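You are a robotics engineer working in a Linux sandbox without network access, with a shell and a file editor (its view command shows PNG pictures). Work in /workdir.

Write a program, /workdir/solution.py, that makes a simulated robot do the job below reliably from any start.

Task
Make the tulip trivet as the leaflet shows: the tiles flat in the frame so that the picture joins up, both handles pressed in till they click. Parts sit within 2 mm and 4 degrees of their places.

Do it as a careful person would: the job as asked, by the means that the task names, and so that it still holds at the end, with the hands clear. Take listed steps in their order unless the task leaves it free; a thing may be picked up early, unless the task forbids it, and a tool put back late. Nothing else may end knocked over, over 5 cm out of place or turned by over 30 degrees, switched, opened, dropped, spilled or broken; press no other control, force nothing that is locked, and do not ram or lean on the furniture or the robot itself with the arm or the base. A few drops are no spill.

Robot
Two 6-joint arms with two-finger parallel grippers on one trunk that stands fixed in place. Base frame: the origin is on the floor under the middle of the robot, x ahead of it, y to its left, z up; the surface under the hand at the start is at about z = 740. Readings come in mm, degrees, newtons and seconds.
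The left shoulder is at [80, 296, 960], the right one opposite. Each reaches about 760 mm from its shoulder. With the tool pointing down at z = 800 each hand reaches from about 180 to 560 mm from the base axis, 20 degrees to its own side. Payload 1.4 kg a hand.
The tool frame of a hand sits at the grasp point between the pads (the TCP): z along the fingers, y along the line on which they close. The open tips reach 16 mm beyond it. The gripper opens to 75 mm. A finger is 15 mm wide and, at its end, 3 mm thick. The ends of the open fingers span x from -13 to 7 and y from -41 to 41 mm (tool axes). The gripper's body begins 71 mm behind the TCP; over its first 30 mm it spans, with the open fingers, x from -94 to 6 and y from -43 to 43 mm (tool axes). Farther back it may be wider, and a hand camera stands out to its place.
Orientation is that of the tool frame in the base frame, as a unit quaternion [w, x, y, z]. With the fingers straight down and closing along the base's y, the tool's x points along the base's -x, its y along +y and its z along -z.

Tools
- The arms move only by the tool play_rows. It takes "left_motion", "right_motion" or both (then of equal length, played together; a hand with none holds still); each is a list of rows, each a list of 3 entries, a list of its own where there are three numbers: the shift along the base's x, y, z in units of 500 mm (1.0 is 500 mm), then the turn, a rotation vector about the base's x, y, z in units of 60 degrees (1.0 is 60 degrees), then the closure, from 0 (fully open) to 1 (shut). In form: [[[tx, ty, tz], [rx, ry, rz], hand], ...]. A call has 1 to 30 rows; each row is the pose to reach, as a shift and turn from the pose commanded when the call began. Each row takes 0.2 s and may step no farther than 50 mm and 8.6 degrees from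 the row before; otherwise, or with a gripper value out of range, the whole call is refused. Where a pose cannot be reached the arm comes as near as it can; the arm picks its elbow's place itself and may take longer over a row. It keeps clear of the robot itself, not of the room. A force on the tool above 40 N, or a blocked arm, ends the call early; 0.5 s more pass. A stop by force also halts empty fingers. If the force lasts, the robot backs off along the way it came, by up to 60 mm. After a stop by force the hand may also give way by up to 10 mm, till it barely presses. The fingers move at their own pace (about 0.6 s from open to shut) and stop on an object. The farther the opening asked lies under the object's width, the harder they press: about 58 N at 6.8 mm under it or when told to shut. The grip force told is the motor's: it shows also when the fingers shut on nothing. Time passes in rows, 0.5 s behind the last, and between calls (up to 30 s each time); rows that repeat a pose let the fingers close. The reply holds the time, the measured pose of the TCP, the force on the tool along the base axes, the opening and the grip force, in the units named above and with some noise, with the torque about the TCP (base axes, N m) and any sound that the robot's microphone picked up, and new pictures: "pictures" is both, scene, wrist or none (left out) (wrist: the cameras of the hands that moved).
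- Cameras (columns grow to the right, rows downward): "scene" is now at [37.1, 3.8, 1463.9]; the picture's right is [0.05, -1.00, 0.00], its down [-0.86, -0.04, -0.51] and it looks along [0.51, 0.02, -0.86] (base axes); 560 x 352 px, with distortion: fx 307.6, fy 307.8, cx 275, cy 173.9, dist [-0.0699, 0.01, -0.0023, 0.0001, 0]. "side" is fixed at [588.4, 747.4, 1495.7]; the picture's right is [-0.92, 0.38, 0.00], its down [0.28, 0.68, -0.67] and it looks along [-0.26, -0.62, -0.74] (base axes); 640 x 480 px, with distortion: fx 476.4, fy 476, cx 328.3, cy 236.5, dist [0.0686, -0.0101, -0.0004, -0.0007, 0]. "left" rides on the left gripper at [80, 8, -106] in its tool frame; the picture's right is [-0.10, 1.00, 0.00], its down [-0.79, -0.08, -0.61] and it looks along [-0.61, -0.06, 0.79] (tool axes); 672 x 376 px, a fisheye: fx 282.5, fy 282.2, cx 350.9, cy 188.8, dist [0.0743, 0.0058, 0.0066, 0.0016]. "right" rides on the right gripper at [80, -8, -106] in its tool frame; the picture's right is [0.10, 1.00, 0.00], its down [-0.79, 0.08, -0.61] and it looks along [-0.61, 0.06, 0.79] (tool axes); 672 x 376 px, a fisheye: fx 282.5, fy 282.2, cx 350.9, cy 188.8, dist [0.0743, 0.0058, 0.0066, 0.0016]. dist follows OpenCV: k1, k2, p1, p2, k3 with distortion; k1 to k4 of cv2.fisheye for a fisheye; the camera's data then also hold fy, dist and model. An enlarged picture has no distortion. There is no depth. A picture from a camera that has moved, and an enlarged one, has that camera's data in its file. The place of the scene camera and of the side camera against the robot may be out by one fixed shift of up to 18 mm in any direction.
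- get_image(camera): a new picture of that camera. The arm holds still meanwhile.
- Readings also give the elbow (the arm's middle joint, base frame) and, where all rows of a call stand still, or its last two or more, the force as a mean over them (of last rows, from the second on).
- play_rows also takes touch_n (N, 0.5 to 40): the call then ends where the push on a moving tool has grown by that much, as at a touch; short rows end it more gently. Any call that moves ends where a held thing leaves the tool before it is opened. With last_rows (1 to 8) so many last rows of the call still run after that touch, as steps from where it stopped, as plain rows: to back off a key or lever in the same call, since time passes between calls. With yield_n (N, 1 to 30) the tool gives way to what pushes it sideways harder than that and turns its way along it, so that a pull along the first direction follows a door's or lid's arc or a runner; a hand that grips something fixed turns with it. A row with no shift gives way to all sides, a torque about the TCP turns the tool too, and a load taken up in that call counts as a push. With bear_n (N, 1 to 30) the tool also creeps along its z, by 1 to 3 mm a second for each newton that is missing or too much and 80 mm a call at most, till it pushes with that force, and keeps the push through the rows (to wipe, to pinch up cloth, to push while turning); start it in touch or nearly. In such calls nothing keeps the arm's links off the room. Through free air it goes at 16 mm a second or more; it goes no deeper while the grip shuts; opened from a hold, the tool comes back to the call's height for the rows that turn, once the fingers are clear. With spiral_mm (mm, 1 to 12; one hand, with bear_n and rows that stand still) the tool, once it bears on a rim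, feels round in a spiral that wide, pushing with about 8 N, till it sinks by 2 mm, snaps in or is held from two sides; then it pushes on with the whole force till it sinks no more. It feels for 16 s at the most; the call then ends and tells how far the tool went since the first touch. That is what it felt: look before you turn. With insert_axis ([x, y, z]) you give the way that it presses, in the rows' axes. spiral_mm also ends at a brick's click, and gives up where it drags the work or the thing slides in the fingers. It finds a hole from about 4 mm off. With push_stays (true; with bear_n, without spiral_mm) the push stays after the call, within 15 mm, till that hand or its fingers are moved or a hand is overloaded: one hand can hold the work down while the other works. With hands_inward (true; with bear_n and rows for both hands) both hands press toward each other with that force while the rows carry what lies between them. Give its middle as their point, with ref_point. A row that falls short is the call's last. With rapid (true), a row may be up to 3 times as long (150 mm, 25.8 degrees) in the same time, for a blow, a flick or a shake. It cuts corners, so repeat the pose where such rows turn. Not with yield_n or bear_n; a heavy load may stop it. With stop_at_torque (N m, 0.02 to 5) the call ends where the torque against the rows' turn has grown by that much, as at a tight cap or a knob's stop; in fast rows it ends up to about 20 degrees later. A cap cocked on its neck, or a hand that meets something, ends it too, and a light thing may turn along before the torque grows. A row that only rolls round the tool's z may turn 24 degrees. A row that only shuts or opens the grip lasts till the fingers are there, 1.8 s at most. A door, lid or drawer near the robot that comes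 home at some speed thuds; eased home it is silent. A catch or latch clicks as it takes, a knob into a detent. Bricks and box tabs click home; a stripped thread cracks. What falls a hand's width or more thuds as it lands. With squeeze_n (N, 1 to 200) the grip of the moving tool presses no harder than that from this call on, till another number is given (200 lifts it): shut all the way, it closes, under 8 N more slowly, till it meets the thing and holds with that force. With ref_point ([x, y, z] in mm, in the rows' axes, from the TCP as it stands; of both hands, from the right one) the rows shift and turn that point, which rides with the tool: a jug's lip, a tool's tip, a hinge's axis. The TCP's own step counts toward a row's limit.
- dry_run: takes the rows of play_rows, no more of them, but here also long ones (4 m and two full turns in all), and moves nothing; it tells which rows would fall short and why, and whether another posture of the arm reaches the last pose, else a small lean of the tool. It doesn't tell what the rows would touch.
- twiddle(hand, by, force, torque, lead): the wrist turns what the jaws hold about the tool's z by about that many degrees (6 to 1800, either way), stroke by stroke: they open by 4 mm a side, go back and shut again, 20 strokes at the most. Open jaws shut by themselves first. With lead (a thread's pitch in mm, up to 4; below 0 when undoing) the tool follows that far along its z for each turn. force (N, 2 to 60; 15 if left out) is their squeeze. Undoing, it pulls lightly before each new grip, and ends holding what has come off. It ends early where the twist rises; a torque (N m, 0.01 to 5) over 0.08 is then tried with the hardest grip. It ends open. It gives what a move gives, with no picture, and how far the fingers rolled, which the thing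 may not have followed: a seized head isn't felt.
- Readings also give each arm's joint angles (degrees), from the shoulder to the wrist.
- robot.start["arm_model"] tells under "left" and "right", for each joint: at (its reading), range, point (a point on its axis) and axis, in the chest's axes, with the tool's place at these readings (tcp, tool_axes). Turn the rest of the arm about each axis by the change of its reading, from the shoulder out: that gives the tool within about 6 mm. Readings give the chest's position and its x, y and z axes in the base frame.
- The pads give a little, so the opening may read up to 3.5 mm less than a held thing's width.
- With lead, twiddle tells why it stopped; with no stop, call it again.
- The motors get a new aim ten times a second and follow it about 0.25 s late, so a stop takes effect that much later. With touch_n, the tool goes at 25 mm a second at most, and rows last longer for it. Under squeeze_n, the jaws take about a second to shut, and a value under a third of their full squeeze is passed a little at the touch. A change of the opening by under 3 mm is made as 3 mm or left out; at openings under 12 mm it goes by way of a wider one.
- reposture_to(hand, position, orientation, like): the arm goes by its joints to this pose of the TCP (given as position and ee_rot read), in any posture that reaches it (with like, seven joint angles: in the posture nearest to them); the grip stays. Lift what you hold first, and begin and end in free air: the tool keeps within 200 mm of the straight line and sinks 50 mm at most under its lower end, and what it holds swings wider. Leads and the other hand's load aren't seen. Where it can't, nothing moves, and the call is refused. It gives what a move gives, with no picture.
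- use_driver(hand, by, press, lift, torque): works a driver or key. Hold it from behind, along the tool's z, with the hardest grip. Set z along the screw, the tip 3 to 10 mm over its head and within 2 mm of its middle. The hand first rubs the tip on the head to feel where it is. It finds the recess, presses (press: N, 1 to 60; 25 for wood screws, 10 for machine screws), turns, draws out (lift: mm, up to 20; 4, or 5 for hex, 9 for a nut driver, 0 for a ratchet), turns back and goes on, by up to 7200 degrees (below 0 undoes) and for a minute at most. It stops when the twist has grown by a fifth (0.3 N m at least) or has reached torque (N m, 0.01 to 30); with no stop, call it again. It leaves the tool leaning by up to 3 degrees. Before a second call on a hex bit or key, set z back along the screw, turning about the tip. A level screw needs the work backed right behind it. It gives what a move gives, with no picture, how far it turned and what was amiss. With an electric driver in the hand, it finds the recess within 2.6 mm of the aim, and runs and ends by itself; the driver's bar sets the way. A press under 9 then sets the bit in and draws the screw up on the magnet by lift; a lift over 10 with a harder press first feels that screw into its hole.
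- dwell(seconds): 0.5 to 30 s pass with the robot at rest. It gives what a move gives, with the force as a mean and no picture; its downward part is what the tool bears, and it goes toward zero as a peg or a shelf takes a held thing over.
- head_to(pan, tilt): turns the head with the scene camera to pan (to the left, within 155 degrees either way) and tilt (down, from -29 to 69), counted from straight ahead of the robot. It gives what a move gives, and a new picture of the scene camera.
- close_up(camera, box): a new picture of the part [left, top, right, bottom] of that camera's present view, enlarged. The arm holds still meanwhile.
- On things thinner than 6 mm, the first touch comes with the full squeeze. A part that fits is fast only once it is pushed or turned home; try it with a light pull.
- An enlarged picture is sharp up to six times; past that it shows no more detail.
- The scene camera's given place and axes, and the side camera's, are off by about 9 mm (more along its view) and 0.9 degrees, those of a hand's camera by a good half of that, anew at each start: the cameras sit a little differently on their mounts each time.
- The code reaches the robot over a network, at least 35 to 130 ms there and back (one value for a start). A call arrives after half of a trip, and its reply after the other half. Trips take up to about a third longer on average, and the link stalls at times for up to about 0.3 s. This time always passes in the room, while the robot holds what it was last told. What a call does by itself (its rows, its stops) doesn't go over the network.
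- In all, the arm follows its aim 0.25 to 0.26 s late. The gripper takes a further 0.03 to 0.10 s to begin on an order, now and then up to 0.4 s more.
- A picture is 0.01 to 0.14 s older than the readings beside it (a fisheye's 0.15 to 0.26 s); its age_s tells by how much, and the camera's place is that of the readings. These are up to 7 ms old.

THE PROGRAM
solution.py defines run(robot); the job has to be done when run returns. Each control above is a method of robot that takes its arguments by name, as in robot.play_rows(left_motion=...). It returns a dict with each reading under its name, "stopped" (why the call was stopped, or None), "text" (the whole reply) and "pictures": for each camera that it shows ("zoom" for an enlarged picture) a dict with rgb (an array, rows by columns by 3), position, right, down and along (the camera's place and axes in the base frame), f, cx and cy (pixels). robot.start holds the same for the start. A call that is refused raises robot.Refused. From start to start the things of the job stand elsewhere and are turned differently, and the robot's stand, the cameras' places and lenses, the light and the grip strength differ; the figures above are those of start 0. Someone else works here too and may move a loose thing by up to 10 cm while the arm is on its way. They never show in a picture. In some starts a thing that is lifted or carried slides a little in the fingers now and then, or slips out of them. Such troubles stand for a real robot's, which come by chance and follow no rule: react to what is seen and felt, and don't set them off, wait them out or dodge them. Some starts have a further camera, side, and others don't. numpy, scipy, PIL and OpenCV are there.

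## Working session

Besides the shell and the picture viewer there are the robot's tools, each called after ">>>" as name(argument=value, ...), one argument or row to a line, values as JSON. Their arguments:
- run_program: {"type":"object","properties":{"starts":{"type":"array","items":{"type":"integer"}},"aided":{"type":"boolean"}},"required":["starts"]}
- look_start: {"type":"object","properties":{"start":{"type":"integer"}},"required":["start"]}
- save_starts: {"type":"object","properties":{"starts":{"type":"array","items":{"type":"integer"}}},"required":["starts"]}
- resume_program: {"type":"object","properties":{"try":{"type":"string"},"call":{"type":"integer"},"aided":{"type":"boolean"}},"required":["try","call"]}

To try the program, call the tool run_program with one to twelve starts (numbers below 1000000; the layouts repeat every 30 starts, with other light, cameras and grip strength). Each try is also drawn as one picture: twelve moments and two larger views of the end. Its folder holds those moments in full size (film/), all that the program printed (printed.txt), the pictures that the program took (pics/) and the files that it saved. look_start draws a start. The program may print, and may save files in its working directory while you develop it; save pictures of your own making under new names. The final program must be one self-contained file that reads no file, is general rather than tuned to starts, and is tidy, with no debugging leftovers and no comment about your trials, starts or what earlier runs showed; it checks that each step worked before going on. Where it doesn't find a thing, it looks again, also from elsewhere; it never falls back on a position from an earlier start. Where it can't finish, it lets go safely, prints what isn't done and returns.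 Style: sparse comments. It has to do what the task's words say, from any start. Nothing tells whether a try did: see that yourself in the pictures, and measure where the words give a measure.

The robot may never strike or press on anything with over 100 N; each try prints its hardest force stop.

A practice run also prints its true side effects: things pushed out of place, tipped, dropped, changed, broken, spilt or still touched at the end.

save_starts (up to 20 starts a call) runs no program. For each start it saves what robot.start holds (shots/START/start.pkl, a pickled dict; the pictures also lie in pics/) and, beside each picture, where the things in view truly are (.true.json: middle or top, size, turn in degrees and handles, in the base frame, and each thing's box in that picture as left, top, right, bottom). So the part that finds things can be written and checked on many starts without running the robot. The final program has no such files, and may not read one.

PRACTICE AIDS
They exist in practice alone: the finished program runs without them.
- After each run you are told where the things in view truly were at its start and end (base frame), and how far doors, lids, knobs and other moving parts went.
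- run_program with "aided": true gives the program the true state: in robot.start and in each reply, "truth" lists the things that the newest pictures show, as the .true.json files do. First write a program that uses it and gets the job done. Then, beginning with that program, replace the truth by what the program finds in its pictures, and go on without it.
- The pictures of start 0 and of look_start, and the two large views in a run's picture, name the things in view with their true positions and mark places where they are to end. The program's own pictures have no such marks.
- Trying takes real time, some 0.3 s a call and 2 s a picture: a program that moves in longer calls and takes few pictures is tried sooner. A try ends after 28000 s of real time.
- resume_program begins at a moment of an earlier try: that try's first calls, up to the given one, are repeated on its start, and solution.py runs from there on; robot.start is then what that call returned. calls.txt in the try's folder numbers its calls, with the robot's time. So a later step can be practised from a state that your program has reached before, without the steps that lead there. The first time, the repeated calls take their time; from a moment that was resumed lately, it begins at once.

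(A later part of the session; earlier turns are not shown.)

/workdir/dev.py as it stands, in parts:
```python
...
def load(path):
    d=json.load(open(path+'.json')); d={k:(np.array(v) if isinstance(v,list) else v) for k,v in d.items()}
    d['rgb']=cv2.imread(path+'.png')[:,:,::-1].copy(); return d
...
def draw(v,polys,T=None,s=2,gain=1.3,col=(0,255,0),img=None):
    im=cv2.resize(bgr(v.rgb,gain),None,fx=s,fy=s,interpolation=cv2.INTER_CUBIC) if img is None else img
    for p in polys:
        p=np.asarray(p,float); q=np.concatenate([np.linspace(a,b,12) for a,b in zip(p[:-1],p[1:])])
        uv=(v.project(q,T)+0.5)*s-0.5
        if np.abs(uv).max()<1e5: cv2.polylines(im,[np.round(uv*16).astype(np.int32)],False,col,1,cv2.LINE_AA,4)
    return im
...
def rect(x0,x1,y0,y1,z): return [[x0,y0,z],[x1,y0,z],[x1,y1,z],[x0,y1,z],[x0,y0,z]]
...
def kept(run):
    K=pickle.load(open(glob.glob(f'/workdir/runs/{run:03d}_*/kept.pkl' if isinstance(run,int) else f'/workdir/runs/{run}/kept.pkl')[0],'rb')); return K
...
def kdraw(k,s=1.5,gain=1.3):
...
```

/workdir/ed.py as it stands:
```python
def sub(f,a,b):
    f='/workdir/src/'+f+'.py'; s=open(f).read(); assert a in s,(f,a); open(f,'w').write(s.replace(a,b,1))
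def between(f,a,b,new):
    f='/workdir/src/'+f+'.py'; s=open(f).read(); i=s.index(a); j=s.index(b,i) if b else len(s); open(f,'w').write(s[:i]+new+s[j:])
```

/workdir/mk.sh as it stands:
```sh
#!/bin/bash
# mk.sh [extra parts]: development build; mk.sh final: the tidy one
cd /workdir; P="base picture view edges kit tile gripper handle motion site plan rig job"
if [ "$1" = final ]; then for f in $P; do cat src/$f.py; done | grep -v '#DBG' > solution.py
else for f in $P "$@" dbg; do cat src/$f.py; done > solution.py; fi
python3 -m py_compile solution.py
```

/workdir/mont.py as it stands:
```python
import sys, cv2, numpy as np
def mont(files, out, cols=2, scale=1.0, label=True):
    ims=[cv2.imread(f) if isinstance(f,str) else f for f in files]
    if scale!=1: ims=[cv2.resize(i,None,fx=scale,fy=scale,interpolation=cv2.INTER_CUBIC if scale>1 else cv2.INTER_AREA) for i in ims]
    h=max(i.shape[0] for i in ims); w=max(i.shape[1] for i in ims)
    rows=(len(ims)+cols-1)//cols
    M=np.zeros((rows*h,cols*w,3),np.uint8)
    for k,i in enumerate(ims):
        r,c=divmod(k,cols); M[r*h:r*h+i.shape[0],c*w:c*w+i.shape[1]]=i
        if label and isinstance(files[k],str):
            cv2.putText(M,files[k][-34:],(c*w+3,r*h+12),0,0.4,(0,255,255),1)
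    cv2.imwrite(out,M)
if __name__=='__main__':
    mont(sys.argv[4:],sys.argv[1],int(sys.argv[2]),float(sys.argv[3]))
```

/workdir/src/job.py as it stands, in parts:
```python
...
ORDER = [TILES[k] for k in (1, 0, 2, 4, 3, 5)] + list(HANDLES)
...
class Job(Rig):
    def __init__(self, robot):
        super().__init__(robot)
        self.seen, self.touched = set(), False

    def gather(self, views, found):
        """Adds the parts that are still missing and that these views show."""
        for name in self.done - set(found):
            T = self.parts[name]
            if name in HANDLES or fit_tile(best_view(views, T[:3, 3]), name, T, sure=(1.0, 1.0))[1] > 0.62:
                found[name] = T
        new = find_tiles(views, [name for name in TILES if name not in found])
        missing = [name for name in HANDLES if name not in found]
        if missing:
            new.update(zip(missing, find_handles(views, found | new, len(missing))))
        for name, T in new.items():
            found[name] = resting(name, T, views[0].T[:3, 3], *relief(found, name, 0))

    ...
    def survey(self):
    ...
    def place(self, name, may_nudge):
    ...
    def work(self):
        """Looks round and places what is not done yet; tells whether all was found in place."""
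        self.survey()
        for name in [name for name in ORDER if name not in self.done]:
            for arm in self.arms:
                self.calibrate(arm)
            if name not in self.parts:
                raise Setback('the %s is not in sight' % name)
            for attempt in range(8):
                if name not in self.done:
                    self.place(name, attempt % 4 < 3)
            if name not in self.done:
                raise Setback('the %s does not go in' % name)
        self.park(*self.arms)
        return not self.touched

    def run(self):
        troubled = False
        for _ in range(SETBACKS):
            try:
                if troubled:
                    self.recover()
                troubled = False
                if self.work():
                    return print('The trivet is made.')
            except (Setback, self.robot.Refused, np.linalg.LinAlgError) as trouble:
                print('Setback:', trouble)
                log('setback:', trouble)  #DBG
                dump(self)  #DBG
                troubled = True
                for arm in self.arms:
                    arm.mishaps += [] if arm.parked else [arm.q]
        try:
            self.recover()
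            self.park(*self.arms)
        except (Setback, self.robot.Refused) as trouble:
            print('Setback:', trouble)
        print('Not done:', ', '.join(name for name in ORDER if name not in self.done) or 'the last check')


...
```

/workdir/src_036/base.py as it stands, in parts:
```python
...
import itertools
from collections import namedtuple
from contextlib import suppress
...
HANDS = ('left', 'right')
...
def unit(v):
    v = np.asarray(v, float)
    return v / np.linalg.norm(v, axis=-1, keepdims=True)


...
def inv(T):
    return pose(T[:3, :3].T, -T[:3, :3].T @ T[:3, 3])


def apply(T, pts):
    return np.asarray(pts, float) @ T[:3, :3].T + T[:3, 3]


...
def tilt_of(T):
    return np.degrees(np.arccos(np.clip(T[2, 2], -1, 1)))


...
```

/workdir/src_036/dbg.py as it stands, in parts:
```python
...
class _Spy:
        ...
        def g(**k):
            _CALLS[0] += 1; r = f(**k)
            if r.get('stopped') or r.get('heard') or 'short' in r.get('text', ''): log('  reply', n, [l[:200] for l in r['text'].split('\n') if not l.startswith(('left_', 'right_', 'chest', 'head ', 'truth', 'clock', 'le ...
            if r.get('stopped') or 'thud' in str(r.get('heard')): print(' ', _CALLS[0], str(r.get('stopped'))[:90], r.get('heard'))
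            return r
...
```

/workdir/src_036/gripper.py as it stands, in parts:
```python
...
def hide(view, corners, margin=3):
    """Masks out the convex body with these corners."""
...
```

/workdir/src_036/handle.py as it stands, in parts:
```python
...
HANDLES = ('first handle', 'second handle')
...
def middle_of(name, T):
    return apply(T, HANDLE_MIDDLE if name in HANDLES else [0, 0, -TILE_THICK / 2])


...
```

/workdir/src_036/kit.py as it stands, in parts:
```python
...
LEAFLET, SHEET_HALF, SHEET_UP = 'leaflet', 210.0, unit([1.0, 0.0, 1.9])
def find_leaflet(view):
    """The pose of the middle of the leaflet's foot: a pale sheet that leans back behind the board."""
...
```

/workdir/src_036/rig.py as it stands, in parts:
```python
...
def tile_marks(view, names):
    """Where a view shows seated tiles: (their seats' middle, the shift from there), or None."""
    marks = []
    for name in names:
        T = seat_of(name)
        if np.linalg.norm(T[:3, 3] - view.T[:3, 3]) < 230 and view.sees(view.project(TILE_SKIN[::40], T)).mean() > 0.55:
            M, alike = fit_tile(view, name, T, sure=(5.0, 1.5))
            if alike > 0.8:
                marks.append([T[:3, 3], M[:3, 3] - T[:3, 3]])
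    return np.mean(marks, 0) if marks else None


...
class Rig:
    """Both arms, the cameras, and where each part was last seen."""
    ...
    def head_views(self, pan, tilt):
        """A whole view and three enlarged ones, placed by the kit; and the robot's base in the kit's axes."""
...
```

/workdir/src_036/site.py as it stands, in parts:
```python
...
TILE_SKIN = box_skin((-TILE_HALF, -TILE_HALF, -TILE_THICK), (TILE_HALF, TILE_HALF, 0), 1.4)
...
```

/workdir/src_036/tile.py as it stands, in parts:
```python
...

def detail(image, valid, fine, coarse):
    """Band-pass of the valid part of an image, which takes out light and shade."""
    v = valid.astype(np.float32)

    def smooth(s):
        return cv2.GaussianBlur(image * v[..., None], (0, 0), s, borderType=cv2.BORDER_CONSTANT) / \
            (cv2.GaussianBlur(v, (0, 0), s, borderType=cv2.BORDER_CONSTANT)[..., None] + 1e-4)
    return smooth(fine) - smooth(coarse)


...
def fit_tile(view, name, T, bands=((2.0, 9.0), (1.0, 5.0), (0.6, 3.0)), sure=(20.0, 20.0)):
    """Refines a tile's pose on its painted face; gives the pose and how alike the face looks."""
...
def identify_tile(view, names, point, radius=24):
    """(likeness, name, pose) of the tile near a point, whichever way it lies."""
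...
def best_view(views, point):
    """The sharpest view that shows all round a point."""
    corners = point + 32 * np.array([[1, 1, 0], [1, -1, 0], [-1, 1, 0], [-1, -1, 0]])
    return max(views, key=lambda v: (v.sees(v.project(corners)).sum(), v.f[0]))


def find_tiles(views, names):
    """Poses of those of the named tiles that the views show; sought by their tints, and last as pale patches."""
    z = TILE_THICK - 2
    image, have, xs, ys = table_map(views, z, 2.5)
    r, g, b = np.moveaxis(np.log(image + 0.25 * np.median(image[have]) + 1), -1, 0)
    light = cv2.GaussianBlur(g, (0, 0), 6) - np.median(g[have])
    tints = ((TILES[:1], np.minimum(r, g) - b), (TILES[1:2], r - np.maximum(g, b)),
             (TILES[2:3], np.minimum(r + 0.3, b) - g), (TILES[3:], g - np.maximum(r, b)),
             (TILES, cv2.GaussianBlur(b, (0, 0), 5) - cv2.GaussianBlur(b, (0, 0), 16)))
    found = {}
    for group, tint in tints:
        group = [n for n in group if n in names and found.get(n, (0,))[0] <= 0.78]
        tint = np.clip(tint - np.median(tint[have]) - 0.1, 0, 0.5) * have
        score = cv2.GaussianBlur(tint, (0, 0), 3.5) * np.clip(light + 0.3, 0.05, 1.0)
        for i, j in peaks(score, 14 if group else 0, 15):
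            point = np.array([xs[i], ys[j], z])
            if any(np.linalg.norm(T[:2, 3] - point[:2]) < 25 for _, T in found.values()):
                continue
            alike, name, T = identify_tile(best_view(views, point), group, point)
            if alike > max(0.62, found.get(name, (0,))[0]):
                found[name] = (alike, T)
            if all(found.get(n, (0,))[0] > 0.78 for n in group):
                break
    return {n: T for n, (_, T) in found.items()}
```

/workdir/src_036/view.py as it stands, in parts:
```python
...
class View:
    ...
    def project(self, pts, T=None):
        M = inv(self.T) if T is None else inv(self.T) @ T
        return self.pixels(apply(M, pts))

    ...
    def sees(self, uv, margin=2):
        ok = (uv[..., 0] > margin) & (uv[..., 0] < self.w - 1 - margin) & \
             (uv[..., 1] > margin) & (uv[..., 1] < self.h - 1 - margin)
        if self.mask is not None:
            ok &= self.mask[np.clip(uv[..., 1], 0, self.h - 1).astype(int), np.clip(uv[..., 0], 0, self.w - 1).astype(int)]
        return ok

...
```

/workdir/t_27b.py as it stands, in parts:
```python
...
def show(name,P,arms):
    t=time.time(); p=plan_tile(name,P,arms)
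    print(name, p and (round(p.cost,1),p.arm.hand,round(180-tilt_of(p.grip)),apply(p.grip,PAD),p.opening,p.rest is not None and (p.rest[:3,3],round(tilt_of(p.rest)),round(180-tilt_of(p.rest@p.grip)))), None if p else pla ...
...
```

View /workdir/v/a.png

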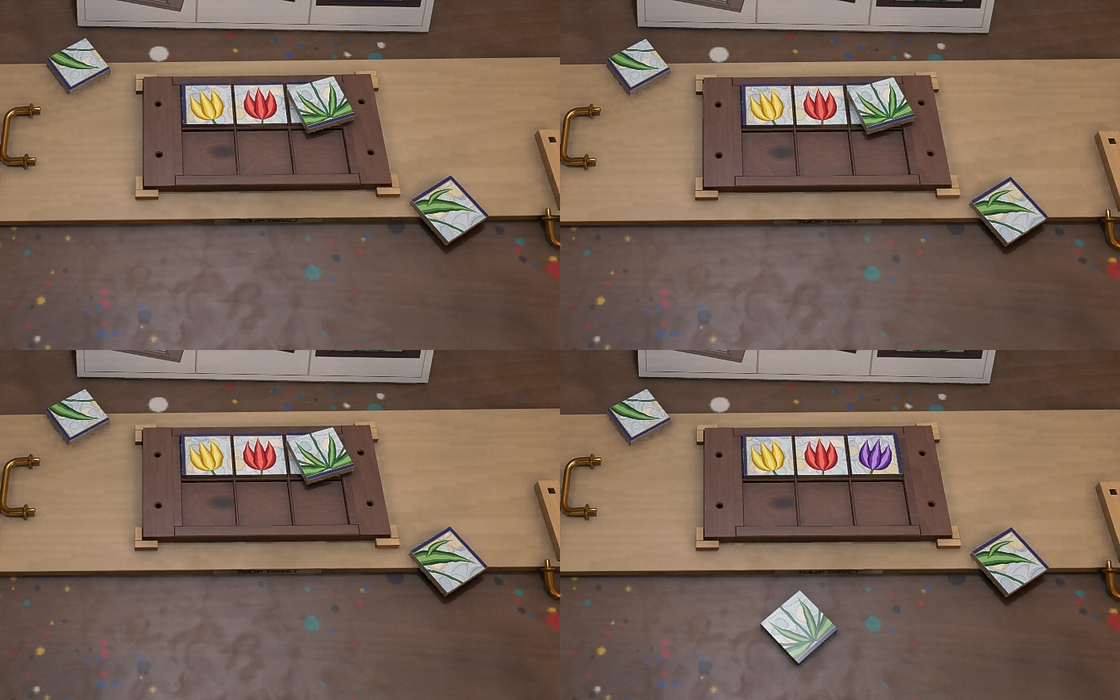

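```bash
cd /workdir && cp -r src src_038 && python3 - <<'E'
from ed import *
sub('base',"return v / np.linalg.norm(v, axis=-1, keepdims=True)","return v / (np.linalg.norm(v, axis=-1, keepdims=True) + 1e-12)")
sub('job','''        """Adds the parts that are still missing and that these views show."""
        for name in self.done''','''        """Adds the parts that are still missing and that these views show; a seated tile may be covered by another part."""
        for view in views:
            hide(view, apply(self.parts[LEAFLET], [[0, y, 0] + up * SHEET_UP for y in (-SHEET_HALF, SHEET_HALF) for up in (25, 300)]))
        for name in self.done''')
sub('job','''        for name, T in new.items():
            found[name] = resting''','''        for name in self.done - set(found) - set(new):
            if any(np.linalg.norm(middle_of(n, T) - self.parts[name][:3, 3]) < 45 for n, T in new.items()):
                found[name] = self.parts[name]
        for name, T in new.items():
            found[name] = resting''')
sub('job','''        for name in [name for name in ORDER if name not in self.done]:
            for arm''','''        for name in sorted((n for n in ORDER if n not in self.done), key=lambda n: (n in HANDLES, n not in self.parts)):
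            for arm''')
E
cat src/view.py; grep -n "def find_handles" -A32 src/handle.py; sed -n 136,166p runs/037_start21/calls.txt | tr '\n' ';'; ls runs/037_start21/pics | grep -v json | sed -n 1,42p | tr '\n' ' '
```

```text
# ---------------------------------------------------------------- pictures

class View:
    """A picture with its lens; T is the camera's pose (x right, y down, z along)."""

    def __init__(self, pic, T=None):
        self.rgb = np.asarray(pic['rgb'], np.float32)
        self.h, self.w = self.rgb.shape[:2]
        self.f = np.array([pic['f'], pic.get('fy', pic['f'])])
        self.c = np.array([pic['cx'], pic['cy']])
        self.dist = pic.get('dist')
        self.fisheye = pic.get('model') == 'fisheye'
        u, _, vt = np.linalg.svd(np.array([pic['right'], pic['down'], pic['along']]).T)
        self.given = pose(u @ vt, pic['position'])
        self.T = self.given if T is None else T
        self.mask = None
        self._blurred = {}

    def pixels(self, P):
        """Pixels of points given in the camera's axes."""
        P = np.asarray(P, float)
        if self.fisheye:
            r = np.maximum(np.hypot(P[..., 0], P[..., 1]), 1e-9)
            t = np.minimum(np.arctan2(r, P[..., 2]), 1.6)
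            k, s = self.dist, t * t
            xy = P[..., :2] * (t * (1 + s * (k[0] + s * (k[1] + s * (k[2] + s * k[3])))) / r)[..., None]
        else:
            xy = P[..., :2] / np.maximum(P[..., 2:], 1e-3)
            if self.dist is not None:
                k1, k2, p1, p2, k3 = self.dist
                x, y = xy[..., 0], xy[..., 1]
                s = np.minimum(x * x + y * y, 3.0)
                g = 1 + s * (k1 + s * (k2 + s * k3))
                xy = np.stack([x * g + 2 * p1 * x * y + p2 * (s + 2 * x * x),
                               y * g + p1 * (s + 2 * y * y) + 2 * p2 * x * y], -1)
        return xy * self.f + self.c - 0.5

    def project(self, pts, T=None):
        M = inv(self.T) if T is None else inv(self.T) @ T
        return self.pixels(apply(M, pts))

    def rays(self, uv):
        """Directions, in outer axes, of the rays through pixels."""
        uv = np.asarray(uv, float)
        xy = (uv + 0.5 - self.c) / self.f
        for _ in range(12):
            if self.fisheye:
                t = np.maximum(np.linalg.norm(xy, axis=-1, keepdims=True), 1e-9)
                d = np.concatenate([xy / t * np.sin(t), np.cos(t)], -1)
            else:
                d = np.concatenate([xy, np.ones_like(xy[..., :1])], -1)
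            xy = xy + 0.7 * (uv - self.pixels(d)) / self.f
        return unit(d) @ self.T[:3, :3].T

    def sees(self, uv, margin=2):
        ok = (uv[..., 0] > margin) & (uv[..., 0] < self.w - 1 - margin) & \
             (uv[..., 1] > margin) & (uv[..., 1] < self.h - 1 - margin)
        if self.mask is not None:
            ok &= self.mask[np.clip(uv[..., 1], 0, self.h - 1).astype(int), np.clip(uv[..., 0], 0, self.w - 1).astype(int)]
        return ok

    def sample(self, uv, blur=0.0):
        blur = round(blur, 1)
        if blur not in self._blurred:
            self._blurred[blur] = cv2.GaussianBlur(self.rgb, (0, 0), blur) if blur else self.rgb
        m = np.asarray(uv, np.float32)
        grid = m if m.ndim == 3 else m.reshape(1, -1, 2)
        out = cv2.remap(self._blurred[blur], grid, None, cv2.INTER_LINEAR, borderMode=cv2.BORDER_REPLICATE)
        return out.reshape(m.shape[:-1] + (3,))
180:def find_handles(views, known, count):
181-    """Poses of up to so many handles that the views show, other than those among the known parts."""
182-    z, step, half = 5.0, 2.5, 19
183-    image, have, xs, ys = table_map(views, z, step)
184-    brass = brass_map(image, have, step)
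185-    x, y = np.meshgrid(xs, ys, indexing='ij')
186-    for name, T in known.items():
187-        if name in TILES and (name == TILES[0] or T[2, 3] < FRAME_TOP):
188-            brass[np.hypot(x - T[0, 3], y - T[1, 3]) < 26] = -0.5
189-    brass = np.pad(brass, half)
190-    score = np.max([cv2.matchTemplate(brass, handle_pattern(rz(yaw) @ lie, np.array([1, 0, -1.6]), step, half), cv2.TM_CCORR)
191-                    for yaw in range(0, 360, 15) for lie in (LIES[0], LIES[-1])], 0)
192-    taken, found = [T for name, T in known.items() if name in HANDLES], []
193-    for i, j in peaks(score + 20, 7, 21):
194-        point = np.array([xs[i], ys[j], z])
195-        share, T = identify_handle(best_view(views, point), point, 18)
196-        if share > 0.45 and all(sight_gap(views[0], apply(T, HANDLE_MIDDLE), apply(M, HANDLE_MIDDLE)) > 22 for M in taken):
197-            found.append((share, T))
198-            taken.append(T)
199-        if sum(share > 0.7 for share, _ in found) >= count:
200-            break
201-    return sorted((T for _, T in sorted(found, key=lambda f: -f[0])[:count]), key=lambda T: abs(abs(T[1, 3]) - HOLE_Y) + abs(T[0, 3]))
136 437.2 s play_rows;137 443.0 s play_rows;138 444.2 s head_to;139 444.4 s close_up;140 444.5 s close_up;141 444.6 s close_up;142 464.2 s head_to;143 464.5 s close_up;144 464.6 s close_up;145 464.6 s close_up;146 485.4 s head_to;147 485.6 s close_up;148 485.7 s close_up;149 485.8 s close_up;150 506.1 s head_to;151 506.4 s close_up;152 506.4 s close_up;153 506.5 s close_up;154 526.7 s head_to;155 527.0 s close_up;156 527.1 s close_up;157 527.1 s close_up;158 548.5 s head_to;159 548.8 s close_up;160 548.9 s close_up;161 548.9 s close_up;162 570.7 s head_to;163 571.0 s close_up;164 571.0 s close_up;165 571.1 s close_up;166 596.0 s play_rows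;000_left.png 000_right.png 000_scene.png 000_side.png 002_scene.png 003_zoom.png 004_zoom.png 005_zoom.png 009_left.png 010_zoom.png 013_left.png 016_left.png 021_right.png 022_zoom.png 024_right.png 028_right.png 034_left.png 036_left.png 041_left.png 047_left.png 058_right.png 060_right.png 066_right.png 074_right.png 078_right.png 081_right.png 083_right.png 086_right.png 091_right.png 093_right.png 098_right.png 104_right.png 107_right.png 111_right.png 114_right.png 116_right.png 121_right.png 123_right.png 126_right.png 129_right.png 131_right.png 134_right.png 
```

```bash
cd /workdir && cat src/e10.py; echo ----; cat src/e11.py; echo ----; cat src/e12.py; echo ----; cat mkx.sh; cat > src/e15.py <<'E'


def run(robot):
    pics = {h: robot.get_image(camera=h) for h in HANDS}
    robot.start = dict(pics['right'], pictures={h: pics[h]['pictures'][h] for h in HANDS})
    Job(robot).run()
E
./mk.sh e15
```

```text
ORDER = list(HANDLES)
----

def run(robot):
    rng = np.random.default_rng(1); out = []
    a = Arm('left', robot.start)
    while len(out) < 420:
        T = pose(rz(rng.uniform(-170, 60)) @ ry(-rng.uniform(-25, 45)) @ DOWN, [rng.uniform(200, 340), rng.uniform(-120, 420), rng.uniform(745, 860)])
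        q = arm_joints('left', T)
        if q is None or min((q - JOINT_LOW).min(), (JOINT_HIGH - q).min()) < 5: continue
        pts = apply(T, gripper_skin(75)); d = np.maximum(pts[:, 0] - 175, pts[:, 2] - 850).min()
        if not -45 < d < 35: continue
        r = robot.dry_run(left_motion=a.rows([T]))
        out.append((T, q, r['text']))
    pickle.dump(out, open('dry.pkl', 'wb'))
    print(out[0][2][:300]); print(sum('body' in t for _, _, t in out))
----

_hover_of, _rng, _OFF = hover_of, None, {}
_seat_tile = Job.seat_tile
def _seat(self, arm):
    global hover_of, _rng
    _rng = _rng or np.random.default_rng(int(abs(self.robot.start['left_position'][1]) * 10))
    name = arm.load
    if name not in _OFF:
        a, r = _rng.uniform(0, 6.28), _rng.choice([1.5, 2.5, 3.5, 5.0])
        _OFF[name] = x = np.array([r * np.cos(a), r * np.sin(a), 1.5, 0, 0, _rng.choice([0, 0, 3, -3, 6])])
        log('Offset', name, x)
        hover_of = lambda n: nudged(_hover_of(n), x)
    try: _seat_tile(self, arm)
    finally: hover_of = _hover_of
Job.seat_tile = _seat
----
#!/bin/bash
cd /workdir; python3 - "$1" <<'F'
import sys
P="base picture view edges kit tile gripper handle motion site plan rig job".split()+[sys.argv[1]]
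open('/workdir/solution.py','w').write(''.join(open(f'/workdir/src/{p}.py').read() for p in P).replace('class Setback','def log(*a): pass\nclass Setback',1))
F
python3 -m py_compile solution.py
```

>>> resume_program(
  try="037_start21",
  call=109,
  aided=true,
)

```text
start 21: the program ran to its end; ended at 284 s after 2 calls; force stops 0; side effects: none; picture: runs/039_start21/film.png
truly, at the start (base frame, mm): yellow tulip tile middle [558.0, -448.0, 758.0], turned 98.0 degrees; red tulip tile middle [577.0, 249.0, 758.0], turned 14.0 degrees; purple tulip tile middle [372.0, 61.0, 756.0], turned 164.0 degrees; two-leaf tile middle [383.0, -301.0, 758.0], turned 121.0 degrees; stem tile middle [566.0, -343.0, 758.0], turned -42.0 degrees; one-leaf tile middle [569.0, 82.0, 758.0], turned -146.0 degrees; brass handle middle [477.0, 141.0, 759.0], turned 90.0 degrees; brass handle middle [365.0, -434.0, 750.0], turned 180.0 degrees; trivet frame middle [478.0, -120.0, 760.0], turned -90.0 degrees; kit board middle [478.0, -120.0, 752.0], turned -90.0 degrees
truly, at the end (base frame, mm): yellow tulip tile middle [507.0, -62.0, 767.0], turned -90.0 degrees; red tulip tile middle [507.0, -120.0, 767.0], turned -90.0 degrees; purple tulip tile middle [507.0, -178.0, 767.0], turned -90.0 degrees; two-leaf tile middle [383.0, -301.0, 758.0], turned 121.0 degrees; stem tile middle [500.0, -183.0, 777.0], turned -72.0 degrees; one-leaf tile middle [569.0, 82.0, 758.0], turned -146.0 degrees; brass handle middle [477.0, 141.0, 759.0], turned 90.0 degrees; brass handle middle [365.0, -434.0, 750.0], turned 180.0 degrees
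Crash ^^^^^^^^^^^
  File "solution.py", line 2344, in run
    Job(robot).run()
    ~~~^^^^^^^
  File "solution.py", line 1886, in __init__
    super().__init__(robot)
    ~~~~~~~~~~~~~~~~^^^^^^^
  File "solution.py", line 1662, in __init__
    self.arms = [Arm(hand, robot.start) for hand in HANDS]
                 ~~~^^^^^^^^^^^^^^^^^^^
  File "solution.py", line 1057, in __init__
    self.note(reply)
    ~~~~~~~~~^^^^^^^
  File "solution.py", line 1065, in note
    self.read = read_pose(reply, self.hand)
                ~~~~~~~~~^^^^^^^^^^^^^^^^^^
  File "solution.py", line 146, in read_pose
    w, x, y, z = reply[hand + '_ee_rot']
                 ~~~~~^^^^^^^^^^^^^^^^^^
KeyError: 'left_ee_rot'

End: calls 2 real 156 cpu 1
```

```bash
cd /workdir && cat > src/e15.py <<'E'


def run(robot):
    pics = {h: robot.get_image(camera=h) for h in HANDS}
    robot.start = dict(robot.start, pictures={h: pics[h]['pictures'][h] for h in HANDS})
    Job(robot).run()
E
./mk.sh e15; wc -l solution.py
```

```text
2379 solution.py
```

>>> resume_program(
  try="037_start21",
  call=109,
  aided=true,
)

```text
start 21: the program ran to its end; ended at 698 s after 105 calls; force stops 0; side effects: none; picture: runs/040_start21/film.png
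truly, at the start (base frame, mm): yellow tulip tile middle [558.0, -448.0, 758.0], turned 98.0 degrees; red tulip tile middle [577.0, 249.0, 758.0], turned 14.0 degrees; purple tulip tile middle [372.0, 61.0, 756.0], turned 164.0 degrees; two-leaf tile middle [383.0, -301.0, 758.0], turned 121.0 degrees; stem tile middle [566.0, -343.0, 758.0], turned -42.0 degrees; one-leaf tile middle [569.0, 82.0, 758.0], turned -146.0 degrees; brass handle middle [477.0, 141.0, 759.0], turned 90.0 degrees; brass handle middle [365.0, -434.0, 750.0], turned 180.0 degrees; trivet frame middle [478.0, -120.0, 760.0], turned -90.0 degrees; kit board middle [478.0, -120.0, 752.0], turned -90.0 degrees
truly, at the end (base frame, mm): yellow tulip tile middle [507.0, -62.0, 767.0], turned -90.0 degrees; red tulip tile middle [507.0, -120.0, 767.0], turned -90.0 degrees; purple tulip tile middle [507.0, -178.0, 767.0], turned -90.0 degrees; two-leaf tile middle [383.0, -301.0, 758.0], turned 121.0 degrees; stem tile middle [500.0, -183.0, 777.0], turned -72.0 degrees; one-leaf tile middle [569.0, 82.0, 758.0], turned -146.0 degrees; brass handle middle [477.0, 141.0, 759.0], turned 90.0 degrees; brass handle middle [365.0, -434.0, 750.0], turned 180.0 degrees
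Setback: the purple tulip is not where it was
Setback: the purple tulip is not where it was
Setback: the purple tulip is not where it was
Setback: the purple tulip is not where it was
Setback: the purple tulip is not where it was
Setback: the purple tulip is not where it was
Setback: the purple tulip is not where it was
Setback: the purple tulip is not where it was
Not done: purple tulip, stem, two-leaf, one-leaf, first handle, second handle
End: calls 105 real 378 cpu 196
```

```bash
cd /workdir && grep -v '  go \|  kit \|mount\|errors' runs/040_start21/log.txt | cut -c1-330 | head -24
```

```text
  7   0   base [33.9 124.0 0.00] [0.00 0.00 0.05]
  7   0 survey {'yellow': ([26.0, 57.0, 23.0], 2), 'red tu': ([26.0, 1.0, 23.0], 2), 'two-le': ([-95.0, -181.0, 9.0], 0), 'one-le': ([92.0, 202.0, 9.0], 1), 'stem': ([26.0, -65.0, 23.0], 1), 'purple': ([167.0, -4.0, 9.0], 18), 'first ': ([0.0, 278.0, 2.0], 95), 'second': ([-134.0, -305.0, 3.0], 112)}
 24   8 plan red tulip right 0.84 75.00 lean 10.00 [3.2 -0.74 1.82] True
 27  10   spot red tulip 0.97 [2.84 -0.25 -3.7] [-0.78 1.24 -0.59]
 27  10 plan yellow tulip right 0.41 75.00 lean 10.00 [3.4 0.54 1.24] True
 29  12   spot yellow tulip 0.97 [3.1 0.09 -4.3] [0.23 2.39 -0.09]
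 31  14   spot purple tulip 0.35 [-35.6 7.3 15.1] [16.1 17.7 15.3]
 31  14 setback: the purple tulip is not where it was
 38  14   base [0.03 0.02 0.00] [0.00 0.00 -0.02]
 38  14 survey {'purple': ([162.0, 42.0, 18.0], 22), 'two-le': ([-95.0, -181.0, 8.0], 0), 'stem': ([26.0, -65.0, 23.0], 1), 'one-le': ([92.0, 202.0, 9.0], 1), 'first ': ([0.0, 277.0, 2.0], 96), 'second': ([-132.0, -306.0, 1.0], 112)}
 38  14 plan purple tulip right 20.29 67.00 lean 30.71 [16.0 -0.00 -3.6] True
 42  16   spot purple tulip 0.58 [-76.2 -48.1 -35.4] [-49.1 -1.84 166.8]
 42  16 setback: the purple tulip is not where it was
 49  16   base [0.09 0.33 0.00] [0.00 0.00 -0.04]
 49  16 survey {'two-le': ([-95.0, -181.0, 9.0], 0), 'stem': ([26.0, -65.0, 22.0], 1), 'one-le': ([92.0, 202.0, 9.0], 1), 'purple': ([162.0, 42.0, 18.0], 22), 'first ': ([0.0, 278.0, 2.0], 96), 'second': ([-134.0, -305.0, 4.0], 113)}
 49  16 plan purple tulip right 20.96 67.00 lean 30.80 [16.0 -0.00 -3.6] True
 52  18   spot purple tulip 0.59 [-81.0 -49.7 -30.4] [111.1 26.8 -136.7]
 52  18 setback: the purple tulip is not where it was
 59  18   base [0.10 0.34 0.00] [0.00 0.00 -0.03]
 59  18 survey {'two-le': ([-95.0, -181.0, 9.0], 0), 'stem': ([26.0, -65.0, 23.0], 1), 'one-le': ([92.0, 202.0, 9.0], 1), 'purple': ([163.0, 42.0, 17.0], 22), 'first ': ([0.0, 278.0, 2.0], 96), 'second': ([-133.0, -305.0, 3.0], 112)}
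 59  18 plan purple tulip right 23.98 60.00 lean 30.92 [16.0 -0.00 -3.6] True
 62  20   spot purple tulip 0.44 [-4.0 -6.3 -6.7] [1.16 13.6 11.3]
 62  20 setback: the purple tulip is not where it was
 69  20   base [-0.07 -0.37 0.00] [0.00 0.00 0.04]
```

```bash
cd /workdir && ls runs/040_start21/pics | grep -v json | tr '\n' ' ' | cut -c1-600; echo; sed -n 1,12p runs/040_start21/calls.txt; cat > t_fp.py <<'E'
exec(open('dev.py').read())
class Fake:
    def __init__(s,d,files): s.d,s.files=d,list(files)
    def nxt(s,key): return {'pictures':{key:load(s.d+s.files.pop(0))}}
    def head_to(s,**k): return s.nxt('scene')
    def close_up(s,**k): return s.nxt('zoom')
def head_sets(run):
    import os
    d=f'runs/{run}/pics/'; F=sorted((f[:-4] for f in os.listdir(d) if f.endswith('.png')),key=lambda f:int(f.split('_')[0]))
    for i,f in enumerate(F):
        if f.endswith('scene') and i>3 and all(g.endswith('zoom') for g in F[i+1:i+4]) and len(F[i+1:i+4])==3:
            r=Rig.__new__(Rig); r.robot=Fake(d,F[i:i+4]); yield f,r.head_views(0,0)[0]
if __name__=='__main__':
    ims=[]
    for k,(f,views) in enumerate(head_sets(sys.argv[1])):
        L=find_leaflet(views[0])
        for masked in (0,1):
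            if masked:
                for view in views: hide(view, apply(L, [[0, y, 0] + up * SHEET_UP for y in (-SHEET_HALF, SHEET_HALF) for up in (25, 300)]))
            new=find_tiles(views,['purple tulip'])
            for n,T in new.items():
                v=best_view(views,T[:3,3]); a=fit_tile(v,n,T,sure=(1,1))[1]
                print(f,masked,n,T[:3,3],round(tilt_of(T)),round(a,2),apply(inv(L),T[:3,3]),v.sees(v.project(TILE_SKIN[::40],T)).mean())
                im=draw(v,[rect(-27,27,-27,27,0)],T,2); c=(v.project(T[:3,3])*2).astype(int); ims.append(cv2.copyMakeBorder(im,200,200,200,200,0)[c[1]+50:c[1]+350,c[0]:c[0]+400].copy())
        if k==int(sys.argv[2]): break
    mont(ims[:8],'v/a.png',4)
E
python3 t_fp.py 037_start21 5
```

```text
144_left.png 145_right.png 147_scene.png 148_zoom.png 149_zoom.png 150_zoom.png 154_left.png 155_zoom.png 157_left.png 159_left.png 164_right.png 165_zoom.png 167_right.png 170_right.png 173_right.png 175_right.png 178_right.png 182_scene.png 183_zoom.png 184_zoom.png 185_zoom.png 190_right.png 194_scene.png 195_zoom.png 196_zoom.png 197_zoom.png 201_right.png 205_scene.png 206_zoom.png 207_zoom.png 208_zoom.png 212_right.png 216_scene.png 217_zoom.png 218_zoom.png 219_zoom.png 223_right.png 227_scene.png 228_zoom.png 229_zoom.png 230_zoom.png 234_right.png 238_scene.png 239_zoom.png 240_zoom.

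1 3.5 s play_rows
2 4.7 s head_to
3 4.9 s close_up
4 5.0 s close_up
5 5.0 s close_up
6 10.7 s play_rows
7 14.5 s play_rows
8 14.5 s get_image
9 14.6 s close_up
10 19.4 s play_rows
11 19.5 s get_image
12 26.0 s play_rows
002_scene 0 purple tulip [-107.58  181.3     7.59] 21 0.99 [-271.92  176.92   20.59] 1.0
002_scene 1 purple tulip [-107.58  181.3     7.59] 21 0.99 [-271.92  176.92   20.59] 1.0
141_scene 1 purple tulip [162.98  -9.12  14.89] 20 0.63 [ 5.12 -3.94 27.89] 0.4166666666666667
145_scene 1 purple tulip [ 160.12 -131.49    8.04] 6 0.59 [   6.54 -126.34   21.04] 0.42592592592592593
149_scene 1 purple tulip [169.38 125.09   8.07] 2 0.6 [  6.84 130.41  21.07] 0.42592592592592593
153_scene 1 purple tulip [163.93  40.01  14.79] 22 0.64 [ 4.35 45.19 27.79] 0.42592592592592593
172_scene 0 purple tulip [-330.55 -485.37    7.98] 5 0.55 [-471.49 -497.13   20.98] 0.5277777777777778
172_scene 1 purple tulip [ 159.28 -113.38   14.84] 23 0.63 [   5.06 -108.27   27.84] 0.42592592592592593
```

View /workdir/v/a.png

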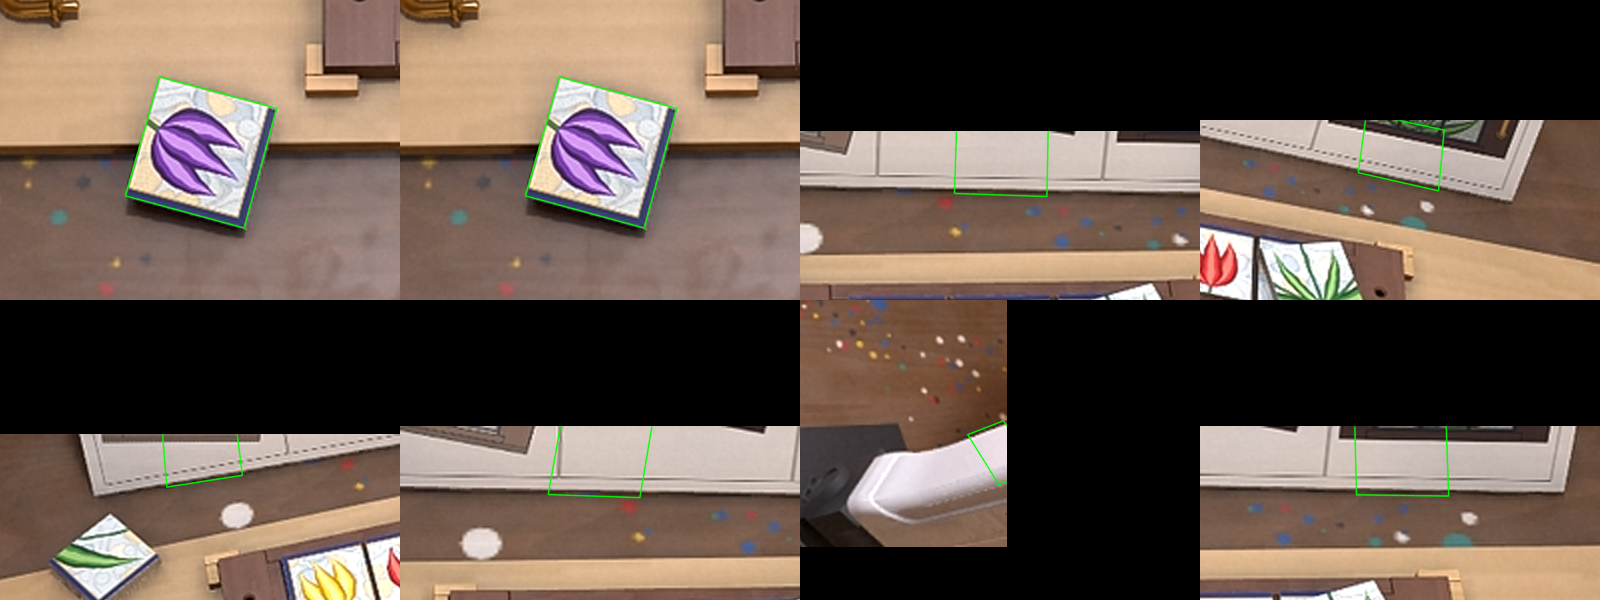

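```bash
cd /workdir && python3 - <<'E'
from ed import *
sub('tile','''def detail(image''','''def share_shown(view, T):
    return view.sees(view.project(TILE_SKIN[::40], T)).mean()


def detail(image''')
sub('tile','''            alike, name, T = identify_tile(best_view(views, point), group, point)
            if alike > max(0.62, found.get(name, (0,))[0]):''','''            view = best_view(views, point)
            alike, name, T = identify_tile(view, group, point)
            if alike > max(0.62, found.get(name, (0,))[0]) and share_shown(view, T) > 1.4 - alike:''')
sub('rig',"view.sees(view.project(TILE_SKIN[::40], T)).mean() > 0.55","share_shown(view, T) > 0.55")
sub('base',"from collections import namedtuple","from collections import Counter, namedtuple")
sub('job',"        self.seen, self.touched = set(), False\n","        self.seen, self.touched = set(), False\n        self.at, self.troubles = None, Counter()\n")
sub('job','''        """Looks round and places what is not done yet; tells whether all was found in place."""
        self.survey()
        for name in sorted((n for n in ORDER if n not in self.done), key=lambda n: (n in HANDLES, n not in self.parts)):
''','''        """Looks round and places what is not done yet; tells whether all was found in place.

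        Tiles go before handles; among them, one that is hidden or gives trouble waits for the others.
        """
        self.survey()
        todo = [name for name in ORDER if name not in self.done]
        for name in sorted(todo, key=lambda n: (n in HANDLES, n not in self.parts, self.troubles[n] // 3)):
            self.at = name
''')
sub('job',"""                troubled = True
                for arm""","""                troubled = True
                self.troubles[self.at] += 1
                for arm""")
E
sed -i 's/^def head_sets/exec(open("src\/job.py").read()) if 0 else 0\ndef head_sets/' t_fp.py; python3 t_fp.py 037_start21 12; ./mk.sh e15
```

```text
002_scene 0 purple tulip [-107.58  181.3     7.59] 21 0.99 [-271.92  176.92   20.59] 1.0
002_scene 1 purple tulip [-107.58  181.3     7.59] 21 0.99 [-271.92  176.92   20.59] 1.0
```

>>> resume_program(
  try="037_start21",
  call=109,
  aided=true,
)

```text
start 21: the program ran to its end; ended at 1231 s after 311 calls; force stops 0; side effects: none; picture: runs/041_start21/film.png
truly, at the start (base frame, mm): yellow tulip tile middle [558.0, -448.0, 758.0], turned 98.0 degrees; red tulip tile middle [577.0, 249.0, 758.0], turned 14.0 degrees; purple tulip tile middle [372.0, 61.0, 756.0], turned 164.0 degrees; two-leaf tile middle [383.0, -301.0, 758.0], turned 121.0 degrees; stem tile middle [566.0, -343.0, 758.0], turned -42.0 degrees; one-leaf tile middle [569.0, 82.0, 758.0], turned -146.0 degrees; brass handle middle [477.0, 141.0, 759.0], turned 90.0 degrees; brass handle middle [365.0, -434.0, 750.0], turned 180.0 degrees; trivet frame middle [478.0, -120.0, 760.0], turned -90.0 degrees; kit board middle [478.0, -120.0, 752.0], turned -90.0 degrees
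truly, at the end (base frame, mm): yellow tulip tile middle [508.0, -62.0, 767.0], turned -90.0 degrees; red tulip tile middle [508.0, -120.0, 767.0], turned -90.0 degrees; purple tulip tile middle [508.0, -178.0, 767.0], turned -90.0 degrees; two-leaf tile middle [450.0, -62.0, 767.0], turned -90.0 degrees; stem tile middle [450.0, -120.0, 767.0], turned -90.0 degrees; one-leaf tile middle [449.0, -178.0, 767.0], turned -90.0 degrees; brass handle middle [479.0, -231.0, 779.0], turned 91.0 degrees; brass handle middle [378.0, -403.0, 759.0], turned -179.0 degrees
Setback: the purple tulip is not where it was
Room for purple tulip [28.7 4.9 15.5]
Room for purple tulip [28.7 4.9 15.5]
Setback: no grip reaches the purple tulip
  154 stopped in row 8 (right hand): the held thing left the tool; the commanded pose is now the None
Setback: the one-leaf slipped out
  261 stopped in row 13 (right hand): the held thing left the tool; the commanded pose is now th None
Setback: the second handle slipped out
Room for second handle [-109.4 -283.0 -8.3]
Setback: no grip reaches the second handle
Room for second handle [-109.3 -284.1 -7.8]
Setback: no grip reaches the second handle
Room for second handle [-108.1 -284.5 -6.6]
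Setback: no grip reaches the second handle
Room for second handle [-108.7 -281.0 -7.7]
Setback: no grip reaches the second handle
Not done: second handle
End: calls 311 real 995 cpu 347
```

```bash
cd /workdir && grep -v '  go \|  kit \|mount\|errors' runs/041_start21/log.txt | cut -c1-300 | sed -n '1,26p'; echo ...;  grep -v '  go \|  kit \|mount\|errors' runs/041_start21/log.txt | cut -c1-260 | grep -A40 'second handle right' | head -50; ls runs/041_start21/*.pkl; ls runs/041_start21/pics | grep zoom.png | tail -4
```

```text
  7   0   base [33.9 124.2 0.00] [0.00 0.00 0.04]
 11   0   base [-6.4 1.38 0.00] [0.00 0.00 0.21]
 15   0   base [4.8 -1.89 0.00] [0.00 0.00 -0.04]
 19   0   base [0.24 -0.86 0.00] [0.00 0.00 -0.06]
 31   6 survey {'yellow': ([26.0, 58.0, 23.0], 2), 'red tu': ([26.0, 1.0, 23.0], 2), 'two-le': ([-95.0, -181.0, 9.0], 0), 'stem': ([26.0, -65.0, 23.0], 1), 'one-le': ([92.0, 202.0, 9.0], 1), 'first ': ([0.0, 278.0, 2.0], 96), 'second': ([-133.0, -306.0, 2.0], 112), 'purple': ([19.0, 21.0, 34.0], 5)}
 40  10 plan red tulip right 9.01 67.00 lean 10.18 [-0.00 -16.0 -2.55] False
 43  12   spot red tulip 0.92 [2.84 0.51 -3.8] [-0.22 2.30 -0.29]
 43  12 plan yellow tulip right 3.17 67.00 lean 9.83 [0.00 8.0 -1.59] False
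 46  14   spot yellow tulip 0.97 [3.3 -0.49 -4.1] [0.19 1.99 -0.54]
 46  14 plan purple tulip right 15.31 67.00 lean 5.45 [0.00 0.00 -3.6] True
 48  16   spot purple tulip 0.54 [11.6 -23.8 -12.5] [15.2 14.9 5.3]
 48  16 setback: the purple tulip is not where it was
 55  16   base [0.26 0.87 0.00] [0.00 0.00 -0.14]
 59  16   base [-6.3 1.37 0.00] [0.00 0.00 0.20]
 63  16   base [4.8 -1.99 0.00] [0.00 0.00 -0.03]
 67  16   base [0.07 -1.20 0.00] [0.00 0.00 -0.02]
 72  18 survey {'two-le': ([-95.0, -181.0, 8.0], 0), 'stem': ([26.0, -65.0, 23.0], 1), 'one-le': ([93.0, 201.0, 8.0], 1), 'first ': ([-0.0, 276.0, 2.0], 96), 'second': ([-133.0, -306.0, 1.0], 113), 'purple': ([22.0, 14.0, 29.0], 5)}
 72  18 plan purple tulip right 16.46 67.00 lean 15.53 [0.00 0.00 -2.64] True
 76  20   spot purple tulip 0.64 [6.4 -9.6 -13.6] [6.6 -9.6 13.0]
 76  20 Room for purple tulip [28.7 4.9 15.5]
 76  20 plan stem right 3.67 67.00 lean 9.09 [0.00 0.00 -3.6] True
 78  22   spot stem 0.97 [-3.1 1.89 5.9] [0.60 0.98 0.31]
 78  22 plan stem right 3.08 67.00 lean 9.95 [0.00 0.00 -3.6] True
 80  24   spot stem 0.94 [0.01 0.01 -0.12] [0.17 -0.08 -0.12]
 80  24   at grip [-0.11 -0.30 1.45] [0.08 -0.40 0.05]
 82  26   spot stem 0.94 [-0.19 0.18 -0.14] [-0.02 0.09 0.08]
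...
246 105 plan second handle right 8.61 24.00 lean 0.00 [-28.3 -3.4 -5.0] False
250 107   spot 1 second handle 0.99 False [4.7 -6.9 -10.7] [-2.26 -0.25 -0.02]
250 107 plan second handle right 9.31 24.00 lean 0.00 [0.12 -2.85 1.19] True
253 109   spot 1 second handle 0.93 False [-0.41 1.17 2.45] [1.29 0.54 0.63]
253 109 plan second handle right 9.31 24.00 lean 1.40 [0.12 -2.85 1.19] True
256 111   spot 1 second handle 0.93 False [0.08 -1.07 -2.65] [-0.39 1.02 -0.08]
256 111   at grip [-0.73 1.46 2.50] [0.47 -0.83 0.25]
259 113   spot 1 second handle 0.94 False [-0.06 0.88 1.30] [0.83 0.41 -0.24]
259 113   at grip [0.59 -1.72 0.38] [-0.63 -0.60 -0.05]
260 113   gripped 6.70 58.30
261 113   reply play_rows stopped in row 13 (right hand): the held thing left the tool; the commanded pose is now the measured one
261 113 setback: the second handle slipped out
268 113   base [-0.50 2.48 0.00] [0.00 0.00 -0.29]
268 113 survey {'second': ([-117.0, -281.0, 9.0], 98)}
268 113 plan second handle right 7.31 24.00 lean 20.00 [-27.7 -1.12 -5.5] False
271 115   spot 1 second handle 0.82 False [7.3 -1.70 -17.4] [1.99 -58.2 2.48]
271 115 Room for second handle [-109.4 -283.0 -8.3]
271 115 setback: no grip reaches the second handle
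278 115   base [-0.55 2.34 0.00] [0.00 0.00 -0.27]
278 115 survey {'second': ([-108.0, -282.0, -10.0], 158)}
282 117   spot 1 second handle 0.84 False [-1.65 -1.92 2.28] [-0.86 2.03 -0.69]
282 117 Room for second handle [-109.3 -284.1 -7.8]
282 117 setback: no grip reaches the second handle
289 117   base [-0.54 2.38 0.00] [0.00 0.00 -0.28]
289 117 survey {'second': ([-117.0, -281.0, 10.0], 96)}
289 117 plan second handle right 7.32 24.00 lean 0.00 [-17.3 -3.2 0.33] False
293 119   spot 1 second handle 0.90 False [9.0 -3.6 -16.8] [1.39 -60.3 2.79]
293 119 Room for second handle [-108.1 -284.5 -6.6]
293 119 setback: no grip reaches the second handle
300 119   base [-0.52 2.41 0.00] [0.00 0.00 -0.28]
300 119 survey {'second': ([-117.0, -281.0, 10.0], 97)}
300 119 plan second handle right 6.43 24.00 lean 0.00 [-17.3 -3.2 0.36] False
304 121   spot 1 second handle 0.61 False [8.7 -8.8 3.1] [-3.1 -42.6 3.9]
304 121 plan second handle right 11.22 24.00 lean 20.00 [2.93 0.16 -0.18] True
308 123   spot 1 second handle 0.97 False [-0.27 8.6 -20.9] [6.3 -17.4 1.26]
308 123 Room for second handle [-108.7 -281.0 -7.7]
308 123 setback: no grip reaches the second handle
311 123 End: calls 311 real 995 cpu 347
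runs/041_start21/kept.pkl
runs/041_start21/state154.pkl
runs/041_start21/state261.pkl
runs/041_start21/state271.pkl
runs/041_start21/state282.pkl
runs/041_start21/state293.pkl
runs/041_start21/state308.pkl
runs/041_start21/state48.pkl
runs/041_start21/state89.pkl
459_zoom.png
460_zoom.png
464_zoom.png
468_zoom.png
```

```bash
cd /workdir && python3 - <<'E'
exec(open('dev.py').read())
K=kept('041_start21'); d='runs/041_start21/pics/'
import os
F=sorted(f for f in os.listdir(d) if f.endswith('.png'))
print(F[-12:])
ims=[cv2.resize(cv2.imread(d+'460_zoom.png'),None,fx=1.6,fy=1.6), kdraw(K[122],1.3), kdraw(K[121],1.3), kdraw(K[118],1.3)]
print([k['tag'] for k in K[113:]]); mont(ims,'v/a.png',2)
E
```

```text
['448_zoom.png', '449_zoom.png', '452_right.png', '453_zoom.png', '457_scene.png', '458_zoom.png', '459_zoom.png', '460_zoom.png', '463_right.png', '464_zoom.png', '467_right.png', '468_zoom.png']
['kit', 'handle', 'kit', 'handle', 'kit', 'handle', 'kit', 'handle', 'kit', 'handle']
```

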